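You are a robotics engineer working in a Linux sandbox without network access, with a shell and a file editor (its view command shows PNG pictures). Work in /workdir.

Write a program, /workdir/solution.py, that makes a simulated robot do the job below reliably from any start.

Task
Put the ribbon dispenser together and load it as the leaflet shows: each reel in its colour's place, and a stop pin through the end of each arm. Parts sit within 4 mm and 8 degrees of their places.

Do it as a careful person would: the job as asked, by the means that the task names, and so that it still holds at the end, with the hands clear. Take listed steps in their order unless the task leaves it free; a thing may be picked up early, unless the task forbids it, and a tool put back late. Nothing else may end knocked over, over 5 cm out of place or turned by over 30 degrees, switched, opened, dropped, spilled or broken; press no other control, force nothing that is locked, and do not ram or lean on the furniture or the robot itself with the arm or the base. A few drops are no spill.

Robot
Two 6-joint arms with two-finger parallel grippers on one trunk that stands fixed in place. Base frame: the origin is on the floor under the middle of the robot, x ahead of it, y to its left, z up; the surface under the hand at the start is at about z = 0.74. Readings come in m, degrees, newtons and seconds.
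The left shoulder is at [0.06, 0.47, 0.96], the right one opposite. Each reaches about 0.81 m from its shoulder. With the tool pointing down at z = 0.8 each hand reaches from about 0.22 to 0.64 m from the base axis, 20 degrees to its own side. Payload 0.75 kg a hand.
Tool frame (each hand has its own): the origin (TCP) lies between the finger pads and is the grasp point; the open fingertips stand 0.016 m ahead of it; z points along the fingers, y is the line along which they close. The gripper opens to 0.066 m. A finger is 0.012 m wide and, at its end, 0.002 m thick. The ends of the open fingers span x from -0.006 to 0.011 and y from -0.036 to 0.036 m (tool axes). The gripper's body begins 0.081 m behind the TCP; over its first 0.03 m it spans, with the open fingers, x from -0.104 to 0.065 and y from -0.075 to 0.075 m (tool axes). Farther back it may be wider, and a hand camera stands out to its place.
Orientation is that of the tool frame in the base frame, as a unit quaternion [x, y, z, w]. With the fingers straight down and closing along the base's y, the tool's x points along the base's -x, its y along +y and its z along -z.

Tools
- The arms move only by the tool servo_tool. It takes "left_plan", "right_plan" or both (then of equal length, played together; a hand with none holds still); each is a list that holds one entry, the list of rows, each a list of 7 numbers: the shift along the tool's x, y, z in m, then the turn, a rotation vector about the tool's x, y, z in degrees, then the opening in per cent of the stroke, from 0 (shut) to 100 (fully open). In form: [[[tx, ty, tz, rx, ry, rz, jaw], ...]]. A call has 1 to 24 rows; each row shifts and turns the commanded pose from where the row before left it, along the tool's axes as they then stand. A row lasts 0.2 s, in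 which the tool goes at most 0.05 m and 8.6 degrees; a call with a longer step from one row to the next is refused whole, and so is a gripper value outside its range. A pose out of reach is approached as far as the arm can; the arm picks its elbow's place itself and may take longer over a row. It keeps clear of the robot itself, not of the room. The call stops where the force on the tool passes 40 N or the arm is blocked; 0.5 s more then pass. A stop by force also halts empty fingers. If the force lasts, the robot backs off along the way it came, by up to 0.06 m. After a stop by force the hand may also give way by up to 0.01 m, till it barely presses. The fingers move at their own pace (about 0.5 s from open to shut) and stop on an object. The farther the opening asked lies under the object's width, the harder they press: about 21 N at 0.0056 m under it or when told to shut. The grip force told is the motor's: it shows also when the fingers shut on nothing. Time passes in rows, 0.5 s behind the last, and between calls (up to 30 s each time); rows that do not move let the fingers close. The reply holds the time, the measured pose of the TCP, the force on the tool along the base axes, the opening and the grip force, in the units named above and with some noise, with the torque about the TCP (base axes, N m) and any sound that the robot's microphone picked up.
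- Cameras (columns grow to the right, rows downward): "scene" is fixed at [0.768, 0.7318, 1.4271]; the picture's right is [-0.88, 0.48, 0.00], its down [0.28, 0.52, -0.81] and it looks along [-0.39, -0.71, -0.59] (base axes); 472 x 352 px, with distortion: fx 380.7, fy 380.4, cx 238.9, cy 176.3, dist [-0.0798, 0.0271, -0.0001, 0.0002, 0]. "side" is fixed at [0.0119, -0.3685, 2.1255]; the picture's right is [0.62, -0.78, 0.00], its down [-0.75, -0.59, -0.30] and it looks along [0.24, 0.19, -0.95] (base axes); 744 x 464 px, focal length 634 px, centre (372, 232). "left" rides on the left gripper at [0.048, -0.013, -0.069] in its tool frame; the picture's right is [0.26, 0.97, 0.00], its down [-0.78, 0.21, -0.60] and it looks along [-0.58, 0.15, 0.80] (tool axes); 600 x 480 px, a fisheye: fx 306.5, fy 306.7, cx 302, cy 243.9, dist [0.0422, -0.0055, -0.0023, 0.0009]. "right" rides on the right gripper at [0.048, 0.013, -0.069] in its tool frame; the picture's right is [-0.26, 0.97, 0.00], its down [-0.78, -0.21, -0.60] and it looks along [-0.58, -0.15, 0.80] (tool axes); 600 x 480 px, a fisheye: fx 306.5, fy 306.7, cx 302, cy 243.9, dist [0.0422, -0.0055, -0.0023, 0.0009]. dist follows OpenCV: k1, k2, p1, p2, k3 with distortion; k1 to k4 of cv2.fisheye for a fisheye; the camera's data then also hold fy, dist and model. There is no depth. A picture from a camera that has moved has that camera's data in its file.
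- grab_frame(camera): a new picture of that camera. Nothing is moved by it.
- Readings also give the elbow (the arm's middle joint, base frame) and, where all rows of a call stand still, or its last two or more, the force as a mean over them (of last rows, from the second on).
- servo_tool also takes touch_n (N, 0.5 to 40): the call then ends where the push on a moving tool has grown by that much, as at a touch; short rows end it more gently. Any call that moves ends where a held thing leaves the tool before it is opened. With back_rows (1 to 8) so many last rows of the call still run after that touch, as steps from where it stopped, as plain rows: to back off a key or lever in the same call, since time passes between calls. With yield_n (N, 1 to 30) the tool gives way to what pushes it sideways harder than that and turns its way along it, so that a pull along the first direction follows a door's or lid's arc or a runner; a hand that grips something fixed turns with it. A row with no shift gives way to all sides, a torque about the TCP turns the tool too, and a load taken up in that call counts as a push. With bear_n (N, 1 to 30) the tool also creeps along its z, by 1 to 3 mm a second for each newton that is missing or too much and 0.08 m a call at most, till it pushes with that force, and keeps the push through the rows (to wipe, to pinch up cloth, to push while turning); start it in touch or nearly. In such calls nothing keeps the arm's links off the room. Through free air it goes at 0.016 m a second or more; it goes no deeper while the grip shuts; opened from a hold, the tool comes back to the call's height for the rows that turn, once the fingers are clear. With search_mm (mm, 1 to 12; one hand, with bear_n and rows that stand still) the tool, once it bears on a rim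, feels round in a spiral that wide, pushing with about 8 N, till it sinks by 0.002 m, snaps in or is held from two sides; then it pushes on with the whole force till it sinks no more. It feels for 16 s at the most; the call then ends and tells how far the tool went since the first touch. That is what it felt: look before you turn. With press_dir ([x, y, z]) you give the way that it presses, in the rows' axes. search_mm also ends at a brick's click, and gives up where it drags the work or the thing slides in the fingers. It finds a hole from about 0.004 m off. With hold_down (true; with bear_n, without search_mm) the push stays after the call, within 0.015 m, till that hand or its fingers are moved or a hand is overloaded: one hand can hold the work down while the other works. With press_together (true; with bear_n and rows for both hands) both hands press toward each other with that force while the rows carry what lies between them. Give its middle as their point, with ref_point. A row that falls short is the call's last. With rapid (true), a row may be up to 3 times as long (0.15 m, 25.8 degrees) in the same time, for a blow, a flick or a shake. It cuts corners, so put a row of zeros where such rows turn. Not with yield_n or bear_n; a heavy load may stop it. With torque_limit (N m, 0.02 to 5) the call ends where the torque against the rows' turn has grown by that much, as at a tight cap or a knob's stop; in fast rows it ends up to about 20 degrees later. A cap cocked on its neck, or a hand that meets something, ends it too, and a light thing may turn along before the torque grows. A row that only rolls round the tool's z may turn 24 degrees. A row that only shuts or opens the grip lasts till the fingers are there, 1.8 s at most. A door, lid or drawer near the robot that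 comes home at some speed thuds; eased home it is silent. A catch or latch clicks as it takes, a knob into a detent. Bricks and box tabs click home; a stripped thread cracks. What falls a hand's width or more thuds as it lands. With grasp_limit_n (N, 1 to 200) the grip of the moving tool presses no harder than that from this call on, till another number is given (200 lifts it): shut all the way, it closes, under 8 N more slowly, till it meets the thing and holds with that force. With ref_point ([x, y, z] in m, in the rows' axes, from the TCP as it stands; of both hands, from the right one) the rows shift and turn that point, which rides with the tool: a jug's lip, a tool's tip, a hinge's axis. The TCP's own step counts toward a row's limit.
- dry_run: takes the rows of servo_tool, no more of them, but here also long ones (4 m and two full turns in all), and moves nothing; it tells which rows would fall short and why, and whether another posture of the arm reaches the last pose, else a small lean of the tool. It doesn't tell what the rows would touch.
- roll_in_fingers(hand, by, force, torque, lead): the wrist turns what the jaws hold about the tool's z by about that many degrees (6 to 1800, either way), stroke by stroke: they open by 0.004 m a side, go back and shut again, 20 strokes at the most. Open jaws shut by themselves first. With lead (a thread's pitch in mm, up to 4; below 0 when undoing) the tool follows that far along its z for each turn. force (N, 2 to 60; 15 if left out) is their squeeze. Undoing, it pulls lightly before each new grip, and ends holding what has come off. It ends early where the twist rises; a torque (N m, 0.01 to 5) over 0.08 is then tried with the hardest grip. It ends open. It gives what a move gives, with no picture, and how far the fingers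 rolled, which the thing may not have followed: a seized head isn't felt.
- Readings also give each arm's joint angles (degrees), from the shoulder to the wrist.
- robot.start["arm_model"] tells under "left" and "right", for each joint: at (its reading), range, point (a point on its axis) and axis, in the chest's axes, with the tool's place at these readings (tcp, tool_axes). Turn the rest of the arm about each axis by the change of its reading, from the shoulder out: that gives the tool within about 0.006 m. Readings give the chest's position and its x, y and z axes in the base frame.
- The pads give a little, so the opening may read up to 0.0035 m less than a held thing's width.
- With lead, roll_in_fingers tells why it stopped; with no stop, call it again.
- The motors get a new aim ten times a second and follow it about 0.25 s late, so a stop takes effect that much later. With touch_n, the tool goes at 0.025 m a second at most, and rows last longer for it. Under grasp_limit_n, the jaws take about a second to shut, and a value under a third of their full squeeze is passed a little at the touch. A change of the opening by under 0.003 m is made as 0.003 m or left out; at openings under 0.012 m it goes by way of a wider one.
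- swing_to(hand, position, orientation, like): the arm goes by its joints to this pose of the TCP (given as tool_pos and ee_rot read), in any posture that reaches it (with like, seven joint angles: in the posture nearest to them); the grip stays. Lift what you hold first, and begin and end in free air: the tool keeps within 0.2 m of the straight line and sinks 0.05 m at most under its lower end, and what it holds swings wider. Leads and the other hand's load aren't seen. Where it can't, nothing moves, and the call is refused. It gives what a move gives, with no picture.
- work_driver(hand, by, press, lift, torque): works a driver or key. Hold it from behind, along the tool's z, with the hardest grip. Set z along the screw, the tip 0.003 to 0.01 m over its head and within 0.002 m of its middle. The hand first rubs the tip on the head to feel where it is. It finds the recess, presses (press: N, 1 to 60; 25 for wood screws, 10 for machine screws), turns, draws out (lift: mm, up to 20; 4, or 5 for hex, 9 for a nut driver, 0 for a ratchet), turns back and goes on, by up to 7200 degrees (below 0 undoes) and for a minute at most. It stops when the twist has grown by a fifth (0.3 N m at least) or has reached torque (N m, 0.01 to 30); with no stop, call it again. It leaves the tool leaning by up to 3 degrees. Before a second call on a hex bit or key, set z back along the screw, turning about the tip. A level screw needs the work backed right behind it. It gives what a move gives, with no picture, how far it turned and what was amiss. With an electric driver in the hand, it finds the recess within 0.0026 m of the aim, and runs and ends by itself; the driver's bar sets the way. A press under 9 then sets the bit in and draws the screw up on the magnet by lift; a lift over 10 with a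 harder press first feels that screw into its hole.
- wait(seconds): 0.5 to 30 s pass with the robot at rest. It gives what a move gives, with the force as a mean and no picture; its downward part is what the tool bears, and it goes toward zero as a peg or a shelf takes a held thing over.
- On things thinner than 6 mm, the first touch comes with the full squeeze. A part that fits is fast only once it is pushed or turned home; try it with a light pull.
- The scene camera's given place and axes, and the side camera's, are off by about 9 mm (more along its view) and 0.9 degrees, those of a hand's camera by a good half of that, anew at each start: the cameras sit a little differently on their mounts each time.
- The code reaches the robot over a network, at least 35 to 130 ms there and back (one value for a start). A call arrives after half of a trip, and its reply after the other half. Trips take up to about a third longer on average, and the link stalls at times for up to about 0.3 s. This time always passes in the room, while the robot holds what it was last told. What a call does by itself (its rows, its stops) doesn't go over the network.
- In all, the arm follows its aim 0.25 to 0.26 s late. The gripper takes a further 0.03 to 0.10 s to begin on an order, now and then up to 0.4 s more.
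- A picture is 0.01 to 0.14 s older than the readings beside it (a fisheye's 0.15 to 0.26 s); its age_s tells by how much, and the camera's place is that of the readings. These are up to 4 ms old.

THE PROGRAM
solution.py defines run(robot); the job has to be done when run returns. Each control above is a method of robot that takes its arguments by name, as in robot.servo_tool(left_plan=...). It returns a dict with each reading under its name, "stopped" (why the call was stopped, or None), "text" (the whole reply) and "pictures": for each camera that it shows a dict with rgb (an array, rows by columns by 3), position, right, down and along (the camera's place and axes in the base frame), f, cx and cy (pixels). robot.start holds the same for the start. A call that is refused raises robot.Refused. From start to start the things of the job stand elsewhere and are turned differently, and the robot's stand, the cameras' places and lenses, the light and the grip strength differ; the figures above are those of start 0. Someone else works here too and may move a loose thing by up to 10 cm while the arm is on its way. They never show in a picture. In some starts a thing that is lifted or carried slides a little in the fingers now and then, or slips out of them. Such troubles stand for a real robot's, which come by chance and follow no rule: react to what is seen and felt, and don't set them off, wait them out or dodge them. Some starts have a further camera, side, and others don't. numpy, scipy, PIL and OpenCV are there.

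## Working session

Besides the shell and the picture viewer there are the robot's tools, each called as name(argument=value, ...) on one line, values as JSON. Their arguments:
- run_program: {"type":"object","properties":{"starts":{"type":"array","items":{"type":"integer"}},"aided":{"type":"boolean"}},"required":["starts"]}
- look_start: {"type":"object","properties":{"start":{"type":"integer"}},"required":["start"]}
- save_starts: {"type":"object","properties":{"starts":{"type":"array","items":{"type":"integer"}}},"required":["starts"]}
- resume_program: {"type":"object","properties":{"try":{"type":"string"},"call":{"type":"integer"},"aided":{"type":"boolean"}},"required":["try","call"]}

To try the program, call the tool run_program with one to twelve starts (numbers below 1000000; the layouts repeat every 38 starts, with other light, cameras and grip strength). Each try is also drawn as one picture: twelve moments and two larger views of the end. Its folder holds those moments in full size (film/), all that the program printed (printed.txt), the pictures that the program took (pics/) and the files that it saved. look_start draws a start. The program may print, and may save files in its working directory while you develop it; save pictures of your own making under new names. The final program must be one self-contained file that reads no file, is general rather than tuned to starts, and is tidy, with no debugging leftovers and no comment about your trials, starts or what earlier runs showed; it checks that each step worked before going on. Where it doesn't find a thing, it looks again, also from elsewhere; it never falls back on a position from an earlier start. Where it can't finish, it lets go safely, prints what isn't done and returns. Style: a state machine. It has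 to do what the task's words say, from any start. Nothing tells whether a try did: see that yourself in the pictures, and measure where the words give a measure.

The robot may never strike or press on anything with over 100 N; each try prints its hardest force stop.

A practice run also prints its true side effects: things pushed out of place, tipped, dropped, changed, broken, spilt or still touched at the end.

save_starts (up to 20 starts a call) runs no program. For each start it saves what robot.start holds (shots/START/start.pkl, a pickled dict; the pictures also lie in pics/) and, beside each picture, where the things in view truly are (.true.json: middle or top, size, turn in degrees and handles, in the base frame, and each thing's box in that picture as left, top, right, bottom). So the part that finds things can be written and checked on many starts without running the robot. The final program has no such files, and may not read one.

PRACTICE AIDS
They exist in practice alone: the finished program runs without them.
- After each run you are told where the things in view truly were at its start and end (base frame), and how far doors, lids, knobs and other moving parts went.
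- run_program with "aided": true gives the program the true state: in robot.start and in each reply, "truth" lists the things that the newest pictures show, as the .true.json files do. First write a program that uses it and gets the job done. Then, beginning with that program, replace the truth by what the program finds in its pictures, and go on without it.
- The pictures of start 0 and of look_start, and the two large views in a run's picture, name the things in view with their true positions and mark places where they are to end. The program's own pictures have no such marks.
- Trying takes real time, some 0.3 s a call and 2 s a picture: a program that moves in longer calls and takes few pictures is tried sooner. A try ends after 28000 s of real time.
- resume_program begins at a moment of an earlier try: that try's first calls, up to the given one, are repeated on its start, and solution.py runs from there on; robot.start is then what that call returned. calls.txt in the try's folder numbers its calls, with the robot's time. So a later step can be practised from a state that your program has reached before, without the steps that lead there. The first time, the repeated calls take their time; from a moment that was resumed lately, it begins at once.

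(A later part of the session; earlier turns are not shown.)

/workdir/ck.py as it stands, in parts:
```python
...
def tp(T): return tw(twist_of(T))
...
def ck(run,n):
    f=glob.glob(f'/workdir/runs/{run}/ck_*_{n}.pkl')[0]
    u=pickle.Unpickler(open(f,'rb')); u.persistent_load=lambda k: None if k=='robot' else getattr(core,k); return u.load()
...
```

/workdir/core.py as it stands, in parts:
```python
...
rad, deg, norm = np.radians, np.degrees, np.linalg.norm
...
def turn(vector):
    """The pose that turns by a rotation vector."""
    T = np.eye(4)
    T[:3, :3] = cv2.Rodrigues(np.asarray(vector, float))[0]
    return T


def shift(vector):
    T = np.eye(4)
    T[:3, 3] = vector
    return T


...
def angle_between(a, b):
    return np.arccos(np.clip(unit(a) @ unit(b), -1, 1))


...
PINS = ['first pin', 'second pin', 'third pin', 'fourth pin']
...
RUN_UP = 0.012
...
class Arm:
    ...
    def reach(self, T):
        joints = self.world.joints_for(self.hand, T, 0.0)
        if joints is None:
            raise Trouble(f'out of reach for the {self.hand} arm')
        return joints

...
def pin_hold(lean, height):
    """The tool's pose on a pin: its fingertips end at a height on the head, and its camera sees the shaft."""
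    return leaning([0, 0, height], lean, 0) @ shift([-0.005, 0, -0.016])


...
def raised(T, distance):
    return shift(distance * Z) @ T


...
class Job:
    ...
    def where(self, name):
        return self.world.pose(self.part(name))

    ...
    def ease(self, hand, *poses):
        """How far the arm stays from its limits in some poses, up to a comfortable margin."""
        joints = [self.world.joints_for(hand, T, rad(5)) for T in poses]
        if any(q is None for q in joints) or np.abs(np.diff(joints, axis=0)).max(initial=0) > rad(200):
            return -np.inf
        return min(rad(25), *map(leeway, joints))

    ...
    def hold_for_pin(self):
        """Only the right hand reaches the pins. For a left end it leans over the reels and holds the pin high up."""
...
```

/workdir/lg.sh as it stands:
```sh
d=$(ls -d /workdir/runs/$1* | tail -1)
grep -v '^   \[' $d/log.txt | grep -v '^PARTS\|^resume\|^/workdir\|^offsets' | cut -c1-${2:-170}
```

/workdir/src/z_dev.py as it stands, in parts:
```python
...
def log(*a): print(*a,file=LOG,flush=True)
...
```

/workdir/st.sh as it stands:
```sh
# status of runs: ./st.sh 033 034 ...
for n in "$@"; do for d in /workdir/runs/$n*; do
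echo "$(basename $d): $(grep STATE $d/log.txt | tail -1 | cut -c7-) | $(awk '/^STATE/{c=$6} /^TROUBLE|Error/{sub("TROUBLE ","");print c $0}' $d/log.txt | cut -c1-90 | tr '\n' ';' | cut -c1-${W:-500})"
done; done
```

run_program(starts=[0,3,5,20,30,15])

```text
start 0: the program ran to its end; ended at 1529 s after 977 calls; force stops 0; side effects: none; picture: runs/035_start0/film.png
truly, at the start (base frame, m): dispenser foot middle [0.445, 0.018, 0.754], turned 83.0 degrees; dispenser upright middle [0.49, 0.341, 0.81], turned -87.0 degrees; ribbon reel middle [0.376, 0.421, 0.77], turned -87.0 degrees; ribbon reel middle [0.302, -0.364, 0.77], turned -89.0 degrees; ribbon reel middle [0.281, 0.34, 0.77], turned -27.0 degrees; ribbon reel middle [0.386, -0.362, 0.77], turned -89.0 degrees; ribbon reel middle [0.301, 0.245, 0.77], turned -87.0 degrees; ribbon reel middle [0.297, -0.192, 0.77], turned -89.0 degrees; ribbon reel middle [0.292, 0.417, 0.77], turned -87.0 degrees; ribbon reel middle [0.385, 0.249, 0.77], turned -87.0 degrees; ribbon reel middle [0.342, -0.278, 0.77], turned -95.0 degrees; ribbon reel middle [0.381, -0.19, 0.77], turned -89.0 degrees; stop pin middle [0.52, -0.197, 0.761], turned -89.0 degrees; stop pin middle [0.522, -0.247, 0.761], turned -89.0 degrees; stop pin middle [0.523, -0.297, 0.761], turned -89.0 degrees; stop pin middle [0.524, -0.347, 0.761], turned -89.0 degrees
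truly, at the end (base frame, m): dispenser foot middle [0.351, 0.008, 0.754], turned 90.0 degrees; dispenser upright middle [0.35, 0.007, 0.814], turned -91.0 degrees; ribbon reel middle [0.301, 0.029, 0.81], turned 179.0 degrees; ribbon reel middle [0.301, 0.054, 0.81], turned -1.0 degrees; ribbon reel middle [0.301, 0.08, 0.81], turned 179.0 degrees; ribbon reel middle [0.3, -0.014, 0.81], turned -1.0 degrees; ribbon reel middle [0.3, -0.039, 0.81], turned 179.0 degrees; ribbon reel middle [0.299, -0.064, 0.81], turned -1.0 degrees; ribbon reel middle [0.4, 0.028, 0.855], turned 179.0 degrees; ribbon reel middle [0.401, 0.053, 0.855], turned 179.0 degrees; ribbon reel middle [0.4, -0.015, 0.855], turned -1.0 degrees; ribbon reel middle [0.4, -0.04, 0.855], turned -1.0 degrees; stop pin middle [0.401, 0.074, 0.864], turned -66.0 degrees; stop pin middle [0.299, -0.085, 0.819], turned -69.0 degrees; stop pin middle [0.302, 0.101, 0.819], turned -50.0 degrees; stop pin middle [0.399, -0.061, 0.864], turned 31.0 degrees
undone: []

start 3: the program ran to its end; ended at 1256 s after 813 calls; force stops 0; side effects: none; picture: runs/035_start3/film.png
truly, at the start (base frame, m): dispenser foot middle [0.454, 0.007, 0.754], turned -118.0 degrees; dispenser upright middle [0.502, 0.342, 0.81], turned -90.0 degrees; ribbon reel middle [0.392, 0.428, 0.77], turned -90.0 degrees; ribbon reel middle [0.307, -0.371, 0.77], turned -90.0 degrees; ribbon reel middle [0.344, 0.348, 0.77], turned -140.0 degrees; ribbon reel middle [0.391, -0.371, 0.771], turned -90.0 degrees; ribbon reel middle [0.308, 0.256, 0.77], turned -90.0 degrees; ribbon reel middle [0.307, -0.199, 0.77], turned -90.0 degrees; ribbon reel middle [0.308, 0.428, 0.77], turned -90.0 degrees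; ribbon reel middle [0.392, 0.256, 0.77], turned -90.0 degrees; ribbon reel middle [0.331, -0.283, 0.77], turned -29.0 degrees; ribbon reel middle [0.391, -0.199, 0.77], turned -90.0 degrees; stop pin middle [0.53, -0.21, 0.761], turned -90.0 degrees; stop pin middle [0.53, -0.26, 0.761], turned -90.0 degrees; stop pin middle [0.53, -0.31, 0.761], turned -90.0 degrees; stop pin middle [0.53, -0.36, 0.761], turned -90.0 degrees
truly, at the end (base frame, m): dispenser foot middle [0.36, 0.005, 0.754], turned -92.0 degrees; dispenser upright middle [0.36, 0.005, 0.814], turned -92.0 degrees; ribbon reel middle [0.311, 0.029, 0.81], turned 178.0 degrees; ribbon reel middle [0.312, 0.054, 0.81], turned -2.0 degrees; ribbon reel middle [0.313, 0.079, 0.81], turned 178.0 degrees; ribbon reel middle [0.309, -0.014, 0.81], turned -2.0 degrees; ribbon reel middle [0.308, -0.039, 0.81], turned 178.0 degrees; ribbon reel middle [0.307, -0.065, 0.81], turned -2.0 degrees; ribbon reel middle [0.41, 0.025, 0.855], turned 178.0 degrees; ribbon reel middle [0.411, 0.05, 0.855], turned 178.0 degrees; ribbon reel middle [0.409, -0.018, 0.855], turned -2.0 degrees; ribbon reel middle [0.408, -0.043, 0.855], turned -2.0 degrees; stop pin middle [0.306, -0.086, 0.819], turned 7.0 degrees; stop pin middle [0.413, 0.071, 0.864], turned 16.0 degrees; stop pin middle [0.407, -0.064, 0.864], turned -65.0 degrees; stop pin middle [0.314, 0.1, 0.819], turned 38.0 degrees
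undone: []

start 5: the program ran to its end; ended at 1440 s after 985 calls; force stops 0; side effects: none; picture: runs/035_start5/film.png
truly, at the start (base frame, m): dispenser foot middle [0.457, 0.02, 0.754], turned -118.0 degrees; dispenser upright middle [0.615, 0.334, 0.806], turned -159.0 degrees; ribbon reel middle [0.379, 0.459, 0.77], turned -85.0 degrees; ribbon reel middle [0.322, -0.381, 0.77], turned -87.0 degrees; ribbon reel middle [0.302, 0.367, 0.77], turned -85.0 degrees; ribbon reel middle [0.405, -0.376, 0.77], turned -87.0 degrees; ribbon reel middle [0.31, 0.281, 0.77], turned -85.0 degrees; ribbon reel middle [0.311, -0.21, 0.77], turned -87.0 degrees; ribbon reel middle [0.295, 0.452, 0.77], turned -85.0 degrees; ribbon reel middle [0.393, 0.288, 0.77], turned -85.0 degrees; ribbon reel middle [0.317, -0.295, 0.77], turned -87.0 degrees; ribbon reel middle [0.395, -0.205, 0.77], turned -87.0 degrees; stop pin middle [0.535, -0.207, 0.761], turned -87.0 degrees; stop pin middle [0.538, -0.257, 0.761], turned -87.0 degrees; stop pin middle [0.541, -0.307, 0.761], turned -87.0 degrees; stop pin middle [0.544, -0.357, 0.761], turned -87.0 degrees
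truly, at the end (base frame, m): dispenser foot middle [0.36, 0.0, 0.754], turned -90.0 degrees; dispenser upright middle [0.36, 0.0, 0.814], turned -89.0 degrees; ribbon reel middle [0.31, 0.021, 0.81], turned -179.0 degrees; ribbon reel middle [0.309, 0.046, 0.81], turned 1.0 degrees; ribbon reel middle [0.309, 0.071, 0.81], turned -179.0 degrees; ribbon reel middle [0.31, -0.022, 0.81], turned 1.0 degrees; ribbon reel middle [0.31, -0.047, 0.81], turned -179.0 degrees; ribbon reel middle [0.311, -0.072, 0.81], turned 1.0 degrees; ribbon reel middle [0.41, 0.022, 0.855], turned -179.0 degrees; ribbon reel middle [0.409, 0.047, 0.855], turned -179.0 degrees; ribbon reel middle [0.41, -0.021, 0.855], turned 1.0 degrees; ribbon reel middle [0.41, -0.046, 0.855], turned 1.0 degrees; stop pin middle [0.408, 0.068, 0.864], turned 13.0 degrees; stop pin middle [0.311, -0.094, 0.819], turned 14.0 degrees; stop pin middle [0.411, -0.067, 0.864], turned 25.0 degrees; stop pin middle [0.308, 0.093, 0.819], turned 32.0 degrees
undone: []

start 20: the program ran to its end; ended at 508 s after 296 calls; force stops 0; side effects: none; picture: runs/035_start20/film.png
truly, at the start (base frame, m): dispenser foot middle [0.628, 0.1, 0.754], turned -3.0 degrees; dispenser upright middle [0.591, 0.366, 0.81], turned -83.0 degrees; ribbon reel middle [0.471, 0.439, 0.77], turned -83.0 degrees; ribbon reel middle [0.407, -0.371, 0.77], turned -90.0 degrees; ribbon reel middle [0.377, 0.327, 0.77], turned 106.0 degrees; ribbon reel middle [0.491, -0.371, 0.77], turned -90.0 degrees; ribbon reel middle [0.408, 0.258, 0.77], turned -83.0 degrees; ribbon reel middle [0.407, -0.199, 0.77], turned -90.0 degrees; ribbon reel middle [0.388, 0.429, 0.77], turned -83.0 degrees;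 ribbon reel middle [0.491, 0.268, 0.77], turned -83.0 degrees; ribbon reel middle [0.407, -0.285, 0.77], turned -90.0 degrees; ribbon reel middle [0.491, -0.199, 0.77], turned -90.0 degrees; stop pin middle [0.63, -0.21, 0.761], turned -90.0 degrees; stop pin middle [0.63, -0.26, 0.761], turned -90.0 degrees; stop pin middle [0.63, -0.31, 0.761], turned -90.0 degrees; stop pin middle [0.63, -0.36, 0.761], turned -90.0 degrees
truly, at the end (base frame, m): dispenser foot middle [0.45, -0.021, 0.754], turned 86.0 degrees; dispenser upright middle [0.45, -0.02, 0.814], turned -94.0 degrees; ribbon reel middle [0.471, 0.439, 0.77], turned -83.0 degrees; ribbon reel middle [0.407, -0.371, 0.77], turned -90.0 degrees; ribbon reel middle [0.377, 0.327, 0.77], turned 106.0 degrees; ribbon reel middle [0.491, -0.371, 0.77], turned -90.0 degrees; ribbon reel middle [0.408, 0.258, 0.77], turned -83.0 degrees; ribbon reel middle [0.407, -0.199, 0.77], turned -90.0 degrees; ribbon reel middle [0.501, -0.002, 0.855], turned 176.0 degrees; ribbon reel middle [0.503, 0.023, 0.855], turned 176.0 degrees; ribbon reel middle [0.498, -0.045, 0.855], turned -4.0 degrees; ribbon reel middle [0.497, -0.07, 0.855], turned -4.0 degrees; stop pin middle [0.63, -0.21, 0.761], turned -90.0 degrees; stop pin middle [0.63, -0.26, 0.761], turned -90.0 degrees; stop pin middle [0.63, -0.31, 0.761], turned -90.0 degrees; stop pin middle [0.63, -0.36, 0.761], turned -90.0 degrees
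undone: ['first pin', 'second pin', 'yellow', 'green', 'orange', 'blue', 'red', 'purple', 'third pin', 'fourth pin']

start 30: the program ran to its end; ended at 1222 s after 761 calls; force stops 0; side effects: none; picture: runs/035_start30/film.png
truly, at the start (base frame, m): dispenser foot middle [0.539, 0.013, 0.754], turned 105.0 degrees; dispenser upright middle [0.599, 0.284, 0.81], turned -89.0 degrees; ribbon reel middle [0.488, 0.369, 0.77], turned -89.0 degrees; ribbon reel middle [0.395, -0.414, 0.77], turned -90.0 degrees; ribbon reel middle [0.444, 0.282, 0.77], turned 68.0 degrees; ribbon reel middle [0.479, -0.414, 0.77], turned -90.0 degrees; ribbon reel middle [0.406, 0.196, 0.77], turned -89.0 degrees; ribbon reel middle [0.394, -0.242, 0.77], turned -90.0 degrees; ribbon reel middle [0.404, 0.368, 0.77], turned -89.0 degrees; ribbon reel middle [0.49, 0.197, 0.77], turned -89.0 degrees; ribbon reel middle [0.394, -0.328, 0.77], turned -90.0 degrees; ribbon reel middle [0.478, -0.242, 0.77], turned -90.0 degrees; stop pin middle [0.617, -0.252, 0.761], turned -90.0 degrees; stop pin middle [0.617, -0.302, 0.761], turned -90.0 degrees; stop pin middle [0.618, -0.352, 0.761], turned -90.0 degrees; stop pin middle [0.618, -0.402, 0.761], turned -90.0 degrees
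truly, at the end (base frame, m): dispenser foot middle [0.447, -0.027, 0.754], turned 92.0 degrees; dispenser upright middle [0.448, -0.027, 0.814], turned -88.0 degrees; ribbon reel middle [0.397, -0.008, 0.81], turned -178.0 degrees; ribbon reel middle [0.396, 0.018, 0.81], turned 2.0 degrees; ribbon reel middle [0.395, 0.043, 0.81], turned 2.0 degrees; ribbon reel middle [0.399, -0.051, 0.81], turned 2.0 degrees; ribbon reel middle [0.4, -0.076, 0.81], turned -178.0 degrees; ribbon reel middle [0.4, -0.101, 0.81], turned 2.0 degrees; ribbon reel middle [0.497, -0.004, 0.855], turned -178.0 degrees; ribbon reel middle [0.496, 0.021, 0.855], turned -178.0 degrees; ribbon reel middle [0.498, -0.047, 0.855], turned 2.0 degrees; ribbon reel middle [0.499, -0.072, 0.855], turned 2.0 degrees; stop pin middle [0.394, 0.064, 0.819], turned -38.0 degrees; stop pin middle [0.5, -0.093, 0.864], turned 3.0 degrees; stop pin middle [0.401, -0.122, 0.819], turned 13.0 degrees; stop pin middle [0.495, 0.042, 0.864], turned 37.0 degrees
undone: []

start 15: the program ran to its end; ended at 1192 s after 751 calls; force stops 0; side effects: none; picture: runs/035_start15/film.png
truly, at the start (base frame, m): dispenser foot middle [0.447, -0.042, 0.754], turned 134.0 degrees; dispenser upright middle [0.608, 0.298, 0.806], turned 70.0 degrees; ribbon reel middle [0.391, 0.371, 0.77], turned -90.0 degrees; ribbon reel middle [0.294, -0.408, 0.77], turned -92.0 degrees; ribbon reel middle [0.297, 0.285, 0.77], turned 147.0 degrees; ribbon reel middle [0.378, -0.411, 0.77], turned -92.0 degrees; ribbon reel middle [0.307, 0.199, 0.77], turned -90.0 degrees; ribbon reel middle [0.3, -0.236, 0.77], turned -92.0 degrees; ribbon reel middle [0.307, 0.371, 0.77], turned -90.0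 degrees; ribbon reel middle [0.391, 0.199, 0.77], turned -90.0 degrees; ribbon reel middle [0.297, -0.322, 0.77], turned -92.0 degrees; ribbon reel middle [0.384, -0.239, 0.77], turned -92.0 degrees; stop pin middle [0.523, -0.255, 0.761], turned -92.0 degrees; stop pin middle [0.521, -0.305, 0.761], turned -92.0 degrees; stop pin middle [0.519, -0.355, 0.761], turned -92.0 degrees; stop pin middle [0.517, -0.405, 0.761], turned -92.0 degrees
truly, at the end (base frame, m): dispenser foot middle [0.348, 0.001, 0.754], turned 90.0 degrees; dispenser upright middle [0.348, 0.001, 0.814], turned -90.0 degrees; ribbon reel middle [0.298, 0.022, 0.81], turned -180.0 degrees; ribbon reel middle [0.298, 0.047, 0.81], turned 0.0 degrees; ribbon reel middle [0.298, 0.073, 0.81], turned -180.0 degrees; ribbon reel middle [0.298, -0.021, 0.81], turned 0.0 degrees; ribbon reel middle [0.298, -0.046, 0.81], turned 1.0 degrees; ribbon reel middle [0.298, -0.071, 0.81], turned 1.0 degrees; ribbon reel middle [0.398, 0.023, 0.855], turned -180.0 degrees; ribbon reel middle [0.398, 0.048, 0.855], turned -180.0 degrees; ribbon reel middle [0.398, -0.02, 0.855], turned 0.0 degrees; ribbon reel middle [0.398, -0.045, 0.855], turned 0.0 degrees; stop pin middle [0.397, 0.069, 0.864], turned 12.0 degrees; stop pin middle [0.298, 0.094, 0.819], turned 40.0 degrees; reel and pin board middle [0.414, -0.327, 0.749], turned -93.0 degrees; reel board middle [0.425, 0.285, 0.749], turned -90.0 degrees
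undone: []
```

```bash
cd /workdir; W=900 ./st.sh 035; for s in 0 3 5 30 15; do echo "== $s"; grep -c lined runs/035_start$s/log.txt; grep -E 'STATE (fit_pin|thread)|tried' runs/035_start$s/log.txt | awk '/STATE/{printf "\n%s %s:",$2,$3} /tried/{printf " *"}' | tr '\n' ' '; echo; done
```

```text
035_start0: None 13 at call 977, t=1529.4, cpu=183 | 529,take_reel 9 the blue does not show where it should be;679,fit_pin 12 the right hand does not come to its mark;729,fit_pin 12 the right hand does not come to its mark;
035_start15: None 13 at call 751, t=1192.2, cpu=118 | 
035_start20: None 4 at call 296, t=507.8, cpu=47 | 33,place_foot 0 the foot does not show where it should be;278,take_pin 4 the first pin is out of reach;279,take_pin 4 the first pin is out of reach;280,take_pin 4 the first pin is out of reach;281,take_pin 4 the first pin is out of reach;283,take_pin 4 the first pin is out of reach;284,take_pin 4 the first pin is out of reach;285,take_pin 4 the first pin is out of reach;286,take_pin 4 the first pin is out of reach;288,take_pin 4 the first pin is out of reach;289,take_pin 4 the first pin is out of reach;
035_start3: None 13 at call 813, t=1255.7, cpu=113 | 165,take_reel 2 the pink does not show where it should be;343,fit_pin 5 the right hand does not come to its mark;
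035_start30: None 13 at call 761, t=1222.2, cpu=107 | 158,take_reel 1 the teal does not show where it should be;
035_start5: None 13 at call 985, t=1439.9, cpu=128 | 33,place_foot 0 the left hand is blocked;372,fit_pin 5 the right hand does not come to its mark;401,fit_pin 5 the right hand does not come to its mark;430,fit_pin 5 the right hand does not come to its mark;486,fit_pin 5 the upright does not show where it should be;501,fit_pin 5 the right hand does not come to its mark;705,take_reel 9 the blue does not show where it should be;
== 0
74
 thread_reel 0: * thread_reel 1: * thread_reel 2: * thread_reel 3: * fit_pin 4: * fit_pin 5: * thread_reel 6: * thread_reel 7: * thread_reel 8: * thread_reel 9: * thread_reel 10: * thread_reel 11: * fit_pin 12: fit_pin 12: fit_pin 12: * * * fit_pin 13: * * *
== 3
62
 thread_reel 0: * thread_reel 1: * thread_reel 2: * thread_reel 3: * fit_pin 4: * fit_pin 5: fit_pin 5: * thread_reel 6: * thread_reel 7: * thread_reel 8: * thread_reel 9: * thread_reel 10: * thread_reel 11: * fit_pin 12: * fit_pin 13: * *
== 5
100
 thread_reel 0: * * thread_reel 1: * thread_reel 2: * thread_reel 3: * fit_pin 4: * fit_pin 5: fit_pin 5: fit_pin 5: * fit_pin 5: fit_pin 5: fit_pin 5: * thread_reel 6: * thread_reel 7: * thread_reel 8: * thread_reel 9: * thread_reel 10: * thread_reel 11: * fit_pin 12: * fit_pin 13: *
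== 30
40
 thread_reel 0: * thread_reel 1: * thread_reel 2: * thread_reel 3: * fit_pin 4: * fit_pin 5: * thread_reel 6: * thread_reel 7: * thread_reel 8: * thread_reel 9: * thread_reel 10: * thread_reel 11: * fit_pin 12: * fit_pin 13: *
== 15
46
 thread_reel 0: * thread_reel 1: * thread_reel 2: * thread_reel 3: * fit_pin 4: * fit_pin 5: * thread_reel 6: * thread_reel 7: * thread_reel 8: * thread_reel 9: * thread_reel 10: * thread_reel 11: * fit_pin 12: * fit_pin 13: *
```

```bash
cd /workdir; ./lg.sh 035_start20 | tail -50
```

```text
    lined [-0.04  1.48 -0.17] [ 0.04 -0.34  0.94]
  view 230 l pink:1.00/24/0 foot:0.98/9/2 upright:0.81/27/10 right board:0.81/6/2
tried 0 [-0.79 -0.57 -8.03  0.01 -0.24  0.09]
  view 233 l pink:1.00/24/0 foot:0.98/9/0 upright:0.98/22/23 right board:0.89/6/2
  view 236 l pink:0.95/21/0 foot:1.00/5/0 foot:1.00/5/0 foot:1.00/5/0 foot:1.00/5/0 upright:0.89/22/2 foot:0.78/5/1 right board:0.84/6/3
STATE push_reel 2 at call 241, t=424.2, cpu=44
home? 46.5 46.9
STATE take_reel 3 at call 242, t=425.3, cpu=44
  view 240 l foot:0.76/10/2 foot:0.78/10/1 upright:0.80/28/11 pink:0.91/21/2 right board:0.97/7/1
  view 248 r brown:1.00/24/4 right board:1.00/4/2 foot:0.94/7/2 purple:0.87/23/1 upright:0.73/13/4
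in hand [-0.13  0.2   1.31  1.25  0.41  0.  ] 0.0522
STATE thread_reel 3 at call 255, t=449.9, cpu=44
  view 254 r brown:1.00/24/1 right board:1.00/3/1 foot:1.00/7/1 purple:0.76/24/1 upright:0.85/13/0
  view 259 r brown:0.99/24/0 foot:1.00/3/0 foot:1.00/3/0 foot:1.00/3/0 foot:1.00/3/0 upright:0.79/31/6 foot:1.00/3/0 teal:0.87/21/0
    lined [-0.98  2.33  1.35] [-0.69  1.03  1.34]
  view 263 r brown:0.94/24/0 foot:0.96/10/1 upright:0.77/28/6
    lined [-0.05 -1.   -0.57] [-0.61  0.55  1.05]
  view 266 r brown:0.99/24/0 foot:1.00/10/0 upright:0.82/29/4
tried 0 [-0.42  0.09 -5.84  0.4   0.08  0.1 ]
  view 269 r brown:0.96/24/0 foot:0.98/9/1 upright:0.75/24/1
  view 272 r brown:0.93/20/0 foot:0.76/7/1 foot:0.76/7/1 upright:0.96/21/28
STATE push_reel 3 at call 277, t=481.1, cpu=47
home? 46.5 47.4
STATE take_pin 4 at call 278, t=482.3, cpu=47
TROUBLE take_pin 4 the first pin is out of reach
STATE take_pin 4 at call 279, t=483.4, cpu=47
TROUBLE take_pin 4 the first pin is out of reach
STATE take_pin 4 at call 280, t=484.5, cpu=47
TROUBLE take_pin 4 the first pin is out of reach
STATE take_pin 4 at call 281, t=485.7, cpu=47
TROUBLE take_pin 4 the first pin is out of reach
STATE put_down 4 at call 282, t=486.8, cpu=47
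STATE take_pin 4 at call 283, t=488.0, cpu=47
TROUBLE take_pin 4 the first pin is out of reach
STATE take_pin 4 at call 284, t=489.2, cpu=47
TROUBLE take_pin 4 the first pin is out of reach
STATE take_pin 4 at call 285, t=490.4, cpu=47
TROUBLE take_pin 4 the first pin is out of reach
STATE take_pin 4 at call 286, t=491.5, cpu=47
TROUBLE take_pin 4 the first pin is out of reach
STATE put_down 4 at call 287, t=492.6, cpu=47
STATE take_pin 4 at call 288, t=493.7, cpu=47
TROUBLE take_pin 4 the first pin is out of reach
STATE take_pin 4 at call 289, t=494.9, cpu=47
TROUBLE take_pin 4 the first pin is out of reach
STATE take_pin 4 at call 290, t=496.0, cpu=47
STATE give_up 4 at call 291, t=497.1, cpu=47
STATE finish 4 at call 292, t=498.3, cpu=47
  view 276 r foot:0.88/8/1 upright:0.74/29/1 brown:0.87/21/3
STATE None 4 at call 296, t=507.8, cpu=47
```

```bash
cd /workdir; ./lg.sh 035_start5 | awk '/STATE fit_pin 5/{p=1} /STATE press_pin 5/{p=0} p' | grep -v '  view' | head -70; echo; ./lg.sh 035_start0 | awk '/STATE fit_pin 12/{p=1} /STATE press_pin 12/{p=0} p' | grep -v '  view' | head -60
```

```text
STATE fit_pin 5 at call 372, t=546.2, cpu=54
    lined [0.16 1.95 0.69] [0.15 1.78 2.33]
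    lined [-1.16  0.37 -1.11] [-0.75  1.91  1.28]
    lined [ 0.65 -1.75 -1.01] [-0.22  0.5   0.38]
    lined [-0.7   0.8   0.88] [-0.79  1.05  0.78]
    lined [0.33 0.53 0.58] [-0.6   1.26  0.98]
    lined [-0.89 -0.08  0.93] [-1.21  1.18  1.52]
    lined [-0.05  0.92  0.72] [-1.46  1.53  1.39]
    lined [-0.08  0.92 -1.16] [-1.61  1.99  0.3 ]
TROUBLE fit_pin 5 the right hand does not come to its mark
STATE fit_pin 5 at call 401, t=584.3, cpu=56
    lined [1.82 2.19 3.29] [1.75 2.1  5.25]
    lined [-1.48 -0.94  3.33] [0.91 2.99 7.72]
    lined [0.36 1.51 2.31] [1.02 3.05 9.39]
    lined [-0.74  0.74  0.54] [0.53 3.48 9.57]
    lined [ 0.77 -1.56  0.66] [1.16 2.21 9.76]
    lined [-0.86  2.09  1.59] [ 0.74  2.83 10.61]
    lined [0.84 0.92 0.91] [ 1.45  2.84 10.86]
    lined [-0.71  1.51  0.06] [ 1.01  3.46 10.66]
TROUBLE fit_pin 5 the right hand does not come to its mark
STATE fit_pin 5 at call 430, t=619.2, cpu=60
    lined [0.34 3.   5.56] [0.23 2.56 6.  ]
    lined [-0.84  0.24  2.37] [0.02 3.23 7.59]
    lined [1.31 0.61 2.14] [1.08 3.62 8.95]
    lined [0.47 0.3  1.12] [1.23 3.51 9.48]
    lined [-0.87 -1.38 -1.04] [0.72 2.46 8.51]
    lined [0.59 0.68 0.41] [1.31 2.61 8.5 ]
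    lined [-0.92  0.72  0.18] [0.66 2.94 8.39]
    lined [ 0.12 -0.46  1.7 ] [0.78 2.57 9.39]
tried 0 [-0.37 -0.12 -1.23]
    lined [-2.13  0.17  2.39] [-1.84  2.32  5.54]
    lined [2.67 0.19 1.02] [0.09 2.53 5.94]
    lined [-1.02  0.92  2.32] [-0.32  3.07  7.08]
    lined [0.58 1.38 1.24] [0.1  3.45 7.66]
    lined [ 0.72 -1.18  1.28] [0.67 2.77 8.26]
    lined [0.92 1.38 0.63] [1.38 3.71 8.59]
    lined [-0.73 -0.39  0.56] [0.96 3.32 8.68]
    lined [0.98 0.19 0.72] [1.57 3.39 9.1 ]
TROUBLE fit_pin 5 the right hand does not come to its mark
STATE fit_pin 5 at call 486, t=685.7, cpu=65
TROUBLE fit_pin 5 the upright does not show where it should be
STATE put_down 5 at call 493, t=693.3, cpu=66
STATE search 5 at call 495, t=695.9, cpu=66
STATE fit_pin 5 at call 501, t=707.1, cpu=68
    lined [-2.53  4.16  3.61] [-2.07  4.    5.24]
    lined [1.73 1.59 3.01] [-0.77  5.29  7.49]
    lined [0.27 0.38 2.67] [-0.46  5.45  8.98]
    lined [-0.89 -1.27  0.75] [-0.59  4.22  9.12]
    lined [ 1.58 -0.82  2.3 ] [ 0.72  3.8  10.3 ]
    lined [-0.61  1.56  1.42] [ 0.4   4.67 11.11]
    lined [-1.1   1.59  0.74] [-0.51  5.05 11.26]
    lined [ 0.84  0.89 -0.18] [ 0.2   5.41 10.9 ]
TROUBLE fit_pin 5 the right hand does not come to its mark
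STATE fit_pin 5 at call 532, t=748.3, cpu=72
    lined [-0.3   2.26  3.55] [-0.25  3.52  5.43]
    lined [-0.24 -0.12  3.52] [-0.52  2.87  7.83]
    lined [0.29 0.16 1.63] [0.09 2.81 8.57]
tried 0 [ 0.01 -0.04 -3.25]

STATE fit_pin 12 at call 679, t=1117.9, cpu=126
    lined [ 0.8  -0.18 -1.12] [ 0.67 -0.51 -0.03]
    lined [ 1.74 -0.08  0.72] [ 1.63 -0.84 -0.23]
    lined [ 1.38 -4.81  0.08] [ 1.32 -0.91  0.18]
    lined [0.15 3.41 1.  ] [ 1.98 -1.43 -0.08]
    lined [-0.86  1.19  1.99] [ 1.56 -1.28  0.66]
    lined [ 0.37 -1.39 -0.88] [ 1.17 -1.63 -0.43]
    lined [0.98 0.53 1.64] [ 1.58 -1.48  0.34]
    lined [-0.75  1.01  0.97] [ 1.33 -1.21 -0.01]
TROUBLE fit_pin 12 the right hand does not come to its mark
STATE fit_pin 12 at call 729, t=1185.4, cpu=137
    lined [ 7.34  2.34 10.13] [4.   2.29 6.  ]
    lined [-0.12 -1.3   3.1 ] [4.3  1.09 7.8 ]
    lined [1.64 0.49 2.88] [4.95 1.15 8.91]
    lined [0.98 0.62 1.54] [5.11 1.65 9.58]
    lined [ 0.77 -0.23  1.98] [ 5.33  1.54 10.48]
    lined [ 0.77 -0.09  2.06] [ 5.52  1.21 11.01]
    lined [ 0.09 -1.46  1.22] [ 4.9   0.82 11.1 ]
    lined [0.71 3.07 2.22] [ 4.88  1.93 12.  ]
TROUBLE fit_pin 12 the right hand does not come to its mark
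STATE fit_pin 12 at call 781, t=1257.1, cpu=150
    lined [6.98 0.3  8.15] [ 4.   -0.01  6.  ]
    lined [2.36 0.85 3.27] [5.33 0.21 8.19]
    lined [0.26 0.27 2.48] [5.45 0.91 9.2 ]
tried 0 [-0.82  0.63 -0.81]
    lined [ 6.78 -0.35  7.47] [ 4.   -0.18  6.  ]
    lined [0.39 0.44 3.84] [4.27 0.12 8.3 ]
    lined [ 0.15 -0.7   2.07] [ 4.18 -0.05  8.67]
    lined [1.03 0.51 0.81] [4.72 0.64 8.99]
    lined [1.57 0.57 2.61] [ 5.63  1.07 10.5 ]
    lined [-0.19 -0.54  0.16] [5.35 0.92 9.85]
tried 1 [-0.24  0.1  -0.79]
    lined [7.14 0.49 7.72] [4.   0.37 6.  ]
    lined [2.76 0.87 3.35] [5.63 0.53 8.12]
    lined [-0.25  0.03  2.52] [5.1  0.91 9.46]
tried 2 [-0.54  0.09 -4.33]
```

```bash
cd /workdir; cat ck.py; cat src/d_world.py
```

```text
import core,pickle,glob,sys
from core import *
import numpy as np
np.set_printoptions(suppress=True,linewidth=200,precision=2)
def sd(C): s=np.sqrt(np.abs(np.diag(C))); return np.r_[s[:3]*1000,deg(s[3:])].round(2)
def tw(t): return np.r_[t[:3]*1000,deg(t[3:])].round(2)
def tp(T): return tw(twist_of(T))
core.log=print; core.tp=tp; core.sd=sd
def ck(run,n):
    f=glob.glob(f'/workdir/runs/{run}/ck_*_{n}.pkl')[0]
    u=pickle.Unpickler(open(f,'rb')); u.persistent_load=lambda k: None if k=='robot' else getattr(core,k); return u.load()
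def why(job,hand,q,width=None):
    """nearest obstacle and ball"""
    W=job.world; R=Room(W,hand,width); balls=R.body(hand,q,R.balls)
    H=np.maximum.reduceat(np.c_[balls[:,:3],np.ones(len(balls))]@R.planes.T,R.starts,axis=1)-balls[:,3:]
    names=['table','trunk']+['fence']*len(W.fences)+[p.name for p in W.parts if p.parent is not W.tool[hand] for _ in p.shape.solids]
    i,j=np.unravel_index(H.argmin(),H.shape); arm=(cdist(balls[:,:3],R.far[:,:3])-balls[:,3:]-R.far[:,3]).min()
    return f'{names[j]} {H[i,j]*1000:.1f} ball {(R.balls[i]*1000).round() if i<len(R.balls) else "arm"} other arm {arm*1000:.0f}'


# ---------------------------------------------------------------- the estimate of robot and parts

FIT_ERROR = spread(0.12, 0.12)
WANDER = spread(0.5, 0.12)


def standing_doubt(shape, mm, degrees):
    """The covariance of a part that stands flat at a known level."""
    return spread(np.array([mm, mm, 0.5]), np.array([0.15, 0.15, 0.1 if shape.round else degrees]))


def sliding(mm, degrees):
    """The covariance of a slide over a level top."""
    return spread(np.array([mm, mm, 0]), np.array([0, 0, degrees]))


class Node:
    """A frame whose pose in its parent's frame is part of the filter's state."""

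    def __init__(self, name, parent, pose, columns, shape=None):
        self.name, self.parent, self.pose, self.columns, self.shape = name, parent, pose, columns, shape
        self.lost = False


class Chain:
    """An arm's joints as a frame: their readings are known, their offsets are part of the filter's state."""

    def __init__(self, hand, parent, columns):
        self.hand, self.parent, self.columns = hand, parent, columns
        self.joints, self.offsets, self.width = np.zeros(6), np.zeros(6), STROKE

    @property
    def pose(self):
        return forward(self.hand, self.joints + self.offsets)


class World:
    """A Kalman filter over a tree of frames: the arms' errors, the cameras' mounts and the parts' poses."""

    def __init__(self):
        self.covariance, self.nodes, self.parts, self.fences = np.zeros((0, 0)), [], [], []
        self.random = np.random.default_rng(0)
        self.chain, self.tool, self.camera = {}, {}, {}
        for hand, s in SIDE.items():
            base = self.add(hand + ' base', None, np.eye(4), spread(1.5 * (1 + 0.3 * s), 0.05))
            self.chain[hand] = Chain(hand, base, self.grow(np.diag(rad([0.8, 1, 1.2, 2, 2.5, 2.5]) ** 2)))
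            self.tool[hand] = self.add(hand + ' tool', self.chain[hand], np.eye(4), WANDER)
            self.camera[hand] = self.add(hand + ' camera', self.tool[hand], CAMERA_MOUNT[hand],
                                         spread(np.array([3.5, 3.5, 6]), 0.45))

    def grow(self, covariance):
        n = len(self.covariance)
        self.covariance = np.pad(self.covariance, (0, 6))
        self.covariance[n:, n:] = covariance
        return slice(n, n + 6)

    def add(self, name, parent, pose, covariance, shape=None):
        node = Node(name, parent, pose, self.grow(covariance), shape)
        self.nodes.append(node)
        if shape is not None:
            self.parts.append(node)
        return node

    def discard(self, part):
        self.parts.remove(part)
        self.nodes.remove(part)
        self.covariance = np.delete(np.delete(self.covariance, part.columns, 0), part.columns, 1)
        for node in self.nodes:
            if node.columns.start > part.columns.start:
                node.columns = slice(node.columns.start - 6, node.columns.start)

    def pose(self, node, within=None):
        T = np.eye(4)
        while node is not None:
            T, node = node.pose @ T, node.parent
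        return T if within is None else inverse(self.pose(within)) @ T

    def slope(self, node, within=None):
        """How a frame's pose, in the base frame or within another frame, depends on the filter's state."""
        J, T, link = np.zeros((6, len(self.covariance))), np.eye(4), node
        while link is not None:
            own = jacobian(link.hand, link.joints + link.offsets) if isinstance(link, Chain) else np.eye(6)
            J[:, link.columns] = adjoint(inverse(T)) @ own
            T, link = link.pose @ T, link.parent
        return J if within is None else J - adjoint(inverse(T) @ self.pose(within)) @ self.slope(within)

    def doubt(self, node, within=None):
        J = self.slope(node, within)
        return J @ self.covariance @ J.T

    def correct(self, J, prior, twist, posterior):
        """Takes in that a pose with the slope J and the covariance prior was found at twist, with posterior."""
        gain = self.covariance @ J.T @ np.linalg.inv(prior)
        self.covariance = self.covariance - gain @ (prior - posterior) @ gain.T
        self.covariance = (self.covariance + self.covariance.T) / 2
        change = gain @ twist
        for node in self.nodes:
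            node.pose = node.pose @ nudge(change[node.columns])
        for chain in self.chain.values():
            chain.offsets = chain.offsets + change[chain.columns]

    def loosen(self, node, covariance):
        self.covariance[node.columns, node.columns] += covariance

    def put(self, node, parent, pose, covariance):
        """Forgets what was known of a frame's pose and starts from a new guess."""
        node.parent, node.pose, node.lost = parent, pose, False
        self.covariance[node.columns] = self.covariance[:, node.columns] = 0
        self.loosen(node, covariance)

    def reframe(self, node, T):
        """Gives a frame another of the poses in which its part looks the same."""
        F = np.eye(len(self.covariance))
        F[node.columns, node.columns] = adjoint(inverse(T))
        node.pose, self.covariance = node.pose @ T, F @ self.covariance @ F.T

    def load(self, hand):
        """The part that a hand holds, or None."""
        return next((part for part in self.parts if part.parent is self.tool[hand]), None)

    def lose(self, part):
        """Takes in that a part has fallen: it is somewhere below."""
        self.put(part, None, standing(*self.pose(part)[:2, 3], TABLE), spread(1, 1))
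        part.lost = True

    def track(self, hand, joints, width):
        """Takes in an arm's readings. The errors that its offsets don't explain change as the arm moves."""
        chain, tool = self.chain[hand], self.tool[hand]
        kept = np.exp(-norm(joints - chain.joints) / 1.0)
        chain.joints, chain.width = joints, width
        tool.pose = nudge(kept * twist_of(tool.pose))
        self.covariance[tool.columns] *= kept
        self.covariance[:, tool.columns] *= kept
        self.loosen(tool, (1 - kept ** 2) * WANDER)

    def tool_at(self, hand, joints):
        """Where the tool truly is when the joints read these angles."""
        chain = self.chain[hand]
        return chain.parent.pose @ forward(hand, joints + chain.offsets) @ self.tool[hand].pose

    def joints_for(self, hand, T, margin=rad(2)):
        """What the joints read when the tool truly is at T, or None if that is out of reach."""
        chain = self.chain[hand]
        joints = solve(hand, inverse(chain.parent.pose) @ T @ inverse(self.tool[hand].pose))
        if joints is None or leeway(joints - chain.offsets) < margin:
            return None
        return joints - chain.offsets

    def screens(self, hand, but=None, parts=True, camera=None):
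        """What may hide something from a hand's camera: the robot, the table and all parts but one."""
        back = inverse(self.pose(self.camera[hand]) if camera is None else camera)
        solids = [(back, np.array([[0, 0, 1, -TABLE]]), 0.002)]
        for part in self.parts if parts else ():
            if part is not but and not part.lost:
                solids += [(back @ self.pose(part), planes, 0.0008) for planes in part.shape.solids]
        shrink = 0.0005 if but is not None and but.parent is self.tool[hand] else -0.0015
        solids += [(inverse(self.camera[hand].pose), planes, shrink) for planes in Fingers(self.chain[hand].width).solids]
        far = self.chain[OTHER[hand]]
        tool = back @ self.pose(self.tool[far.hand])
        solids += [(tool, planes, -0.0015) for planes in Fingers(far.width).solids]
        balls = np.vstack([carry(tool, hand_balls(far.width)), carry(back, arm_balls(far.hand, far.joints))])
        return Screens(solids, balls[balls[:, 3] > 0] * [1, 1, 1, 1.25])

    def fit(self, view, part, shape=None, doubt=None, guess=None):
        """Fits a part to a view, searching within a doubt or starting from a guess in the camera's frame."""
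        camera = self.camera[view.hand]
        T, J = self.pose(part, camera), self.slope(part, camera)
        start = None if guess is None else twist_of(inverse(T) @ part.shape.nearest(guess, T))
        fit = Fit(view, shape or part.shape, T, J @ self.covariance @ J.T + FIT_ERROR, self.screens(view.hand, part),
                  self.random, doubt, start)
        fit.slope = J
        return fit

    def accept(self, fit, least=0.55):
        """Takes a fit in if it is good. Gives True, False, or None if the part is out of sight."""
        if fit.evidence < 6:
            return None
        if fit.support < least or fit.surprise > 30:
            return False
        self.correct(fit.slope, fit.prior, fit.twist, fit.covariance)
        return True

    def observe(self, view, part, least=0.55):
        place = self.pose(part, self.camera[view.hand])[:3, 3]
        if angle_between(place, Z) > 1.1 + np.arctan2(part.shape.radius, norm(place)):
            return None
        return self.accept(self.fit(view, part), least)

    def begin(self, view):
        """Makes the view's readings the current ones, with the noise that they have."""
        self.track(view.hand, view.joints, view.width)
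        self.loosen(self.tool[view.hand], spread(0.1, 0.05))

    def observe_fingers(self, view):
        return self.accept(self.fit(view, self.tool[view.hand], Fingers(view.width)))
```

```bash
cd /workdir; cat > stat.py <<'E'
import sys,glob,re,numpy as np,collections
np.set_printoptions(suppress=True,linewidth=200,precision=2)
for pat in sys.argv[1:]:
  for d in sorted(glob.glob(f'runs/{pat}*')):
    st=None; R=collections.OrderedDict()
    for l in open(d+'/log.txt'):
        if l.startswith('STATE'): st=tuple(l.split()[1:3])
        if 'lined' in l: R.setdefault(st,[]).append('.')
        if l.startswith('tried'): R.setdefault(st,[]).append('T')
        if l.startswith('TROUBLE') and st in R: R[st].append('!')
    print(d[5:],' '.join(f"{k[0][0]}{k[1]}:{''.join(v)}" for k,v in R.items()))
E
mv stat.py lined.py; python3 lined.py 035; grep -n '' runs/035_start5/log.txt | awk -F: '/STATE fit_pin 5 at call 372/{p=1} /STATE fit_pin 5 at call 401/{p=0} p' | cut -d: -f2- | cut -c1-150 | head -40
```

```text
035_start0 t0:..T t1:.T t2:.T t3:.T f4:.....T f5:...T t6:....T t7:....T t8:...T t9:...T t10:...T t11:...T f12:........!........!...T......T...T f13:...T...T.......T
035_start15 t0:..T t1:..T t2:...T t3:...T f4:.......T f5:...T t6:..T t7:.T t8:...T t9:...T t10:..T t11:...T f12:......T f13:......T
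035_start20 t0:...T t1:...T t2:..T t3:..T
035_start3 t0:..T t1:...T t2:..T t3:....T f4:........T f5:........!....T t6:..T t7:...T t8:..T t9:...T t10:..T t11:...T f12:....T f13:.....T.......T
035_start30 t0:...T t1:..T t2:..T t3:..T f4:.......T f5:...T t6:.T t7:..T t8:..T t9:...T t10:..T t11:...T f12:......T f13:..T
035_start5 t0:....T....T t1:...T t2:.....T t3:...T f4:........T f5:........!........!........T........!!........!...T t6:.....T t7:..T t8:...T t9:.T t10:...T t11:..T f12:......T f13:........T
STATE fit_pin 5 at call 372, t=546.2, cpu=54
  view 371 r second pin:0.91/28/2 right board:1.00/4/1 fourth pin:0.91/19/1 third pin:0.82/19/1
   [373] 551.4 servo r n=23  p=[0.4123, -0.0678, 0.9204] F=[-4.6, -4.4, -0.2] w=0.0112  
  view 375 r foot:0.84/6/1 upright:0.73/27/1 second pin:0.88/28/2 brown:0.86/25/2 pink:1.00/4/1
   [376] 554.9 servo r n=8  p=[0.4114, -0.0671, 0.8974] F=[-0.4, -0.3, 2.1] w=0.0112  
    lined [0.16 1.95 0.69] [0.15 1.78 2.33]
  view 378 r foot:0.92/8/0 upright:0.74/24/1 second pin:0.93/28/1 brown:0.89/15/1 pink:1.00/5/1
   [379] 558.5 servo r n=9  p=[0.4128, -0.0653, 0.8993] F=[1.1, -0.1, 1.4] w=0.0112  
    lined [-1.16  0.37 -1.11] [-0.75  1.91  1.28]
  view 381 r foot:0.89/7/1 upright:0.77/25/1 second pin:0.91/29/1 brown:0.88/17/0 pink:1.00/5/0
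   [382] 562.2 servo r n=9  p=[0.4108, -0.063, 0.8992] F=[0.8, 1.3, 2.4] w=0.0112  
    lined [ 0.65 -1.75 -1.01] [-0.22  0.5   0.38]
  view 384 r foot:0.84/7/0 upright:0.78/25/1 second pin:0.88/29/1 brown:0.89/18/1 pink:1.00/4/0
   [385] 565.9 servo r n=9  p=[0.4124, -0.0657, 0.8973] F=[0.5, -0.1, 1.7] w=0.0112  
    lined [-0.7   0.8   0.88] [-0.79  1.05  0.78]
  view 387 r foot:0.95/8/0 upright:0.79/24/1 second pin:0.91/29/0 brown:0.80/16/0 pink:1.00/5/0
   [388] 569.6 servo r n=9  p=[0.4116, -0.0653, 0.8976] F=[-0.8, 0.1, 2.5] w=0.0112  
    lined [0.33 0.53 0.58] [-0.6   1.26  0.98]
  view 390 r foot:0.95/7/1 upright:0.81/24/0 second pin:0.91/29/0 brown:0.88/16/0 pink:1.00/5/1
   [391] 573.2 servo r n=9  p=[0.4125, -0.0648, 0.8971] F=[0.1, 0.2, 2.6] w=0.0112  
    lined [-0.89 -0.08  0.93] [-1.21  1.18  1.52]
  view 393 r foot:0.92/8/1 upright:0.84/25/1 second pin:0.93/29/0 brown:0.84/16/1 pink:1.00/5/0
   [394] 576.9 servo r n=9  p=[0.412, -0.0657, 0.8979] F=[1.1, 0.5, 1.6] w=0.0112  
    lined [-0.05  0.92  0.72] [-1.46  1.53  1.39]
  view 396 r foot:0.87/8/0 upright:0.77/24/1 second pin:0.93/29/0 brown:0.76/16/0 pink:1.00/5/0
   [397] 580.6 servo r n=9  p=[0.4118, -0.0659, 0.8993] F=[1.3, 0.5, 2.8] w=0.0112  
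    lined [-0.08  0.92 -1.16] [-1.61  1.99  0.3 ]
TROUBLE fit_pin 5 the right hand does not come to its mark
  view 399 r foot:0.89/7/1 upright:0.79/25/1 second pin:0.93/29/0 brown:0.88/17/0 pink:1.00/5/1
   [400] 583.3 servo r n=4  p=[0.41, -0.0675, 0.9102] F=[0.8, 0.5, -3.5] w=0.0112  
```

```bash
cd /workdir; cat > /tmp/t.py <<'E'
from ck import *
for run,n in (('035_start5',401),('035_start0',729),('035_start3',372)):
    try: job=ck(run,n)
    except Exception as e: print(run,glob.glob(f'runs/{run}/ck*')[:0],e); continue
    arm=job.arms['right']; q=arm.chain.joints; print(run,deg(q))
    goal,way=arm.course
    print(deg(arm.reach(goal)-arm.reach(shift(-RUN_UP*way)@goal)), 'lag',deg(arm.lag))
job=ck('035_start20',278)
W=job.world
for name in PINS:
    P=job.where(name); print(name,P[:3,3])
    for lean in (20,25,30,35,40,45,50):
        hold=pin_hold(rad(lean),0.010)
        print(lean,[ (int(s),round(float(deg(job.ease('right',raised(T,0.05),T))),1)) for s in np.arange(-40,70,10) for T in [shift(P[:3,3])@turn(Z*rad(s))@hold] if job.ease('right',raised(T,0.05),T)>-9])
print(tp(job.hold_for_pin()), deg(angle_between(job.hold_for_pin()[:3,2],-Z)))
E
PYTHONPATH=. python3 /tmp/t.py
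```

```text
Traceback (most recent call last):
  File "/tmp/t.py", line 1, in <module>
    from ck import *
  File "/workdir/ck.py", line 1, in <module>
    import core,pickle,glob,sys
  File "/workdir/core.py", line 10, in <module>
    import cv2
ModuleNotFoundError: No module named 'cv2'
```

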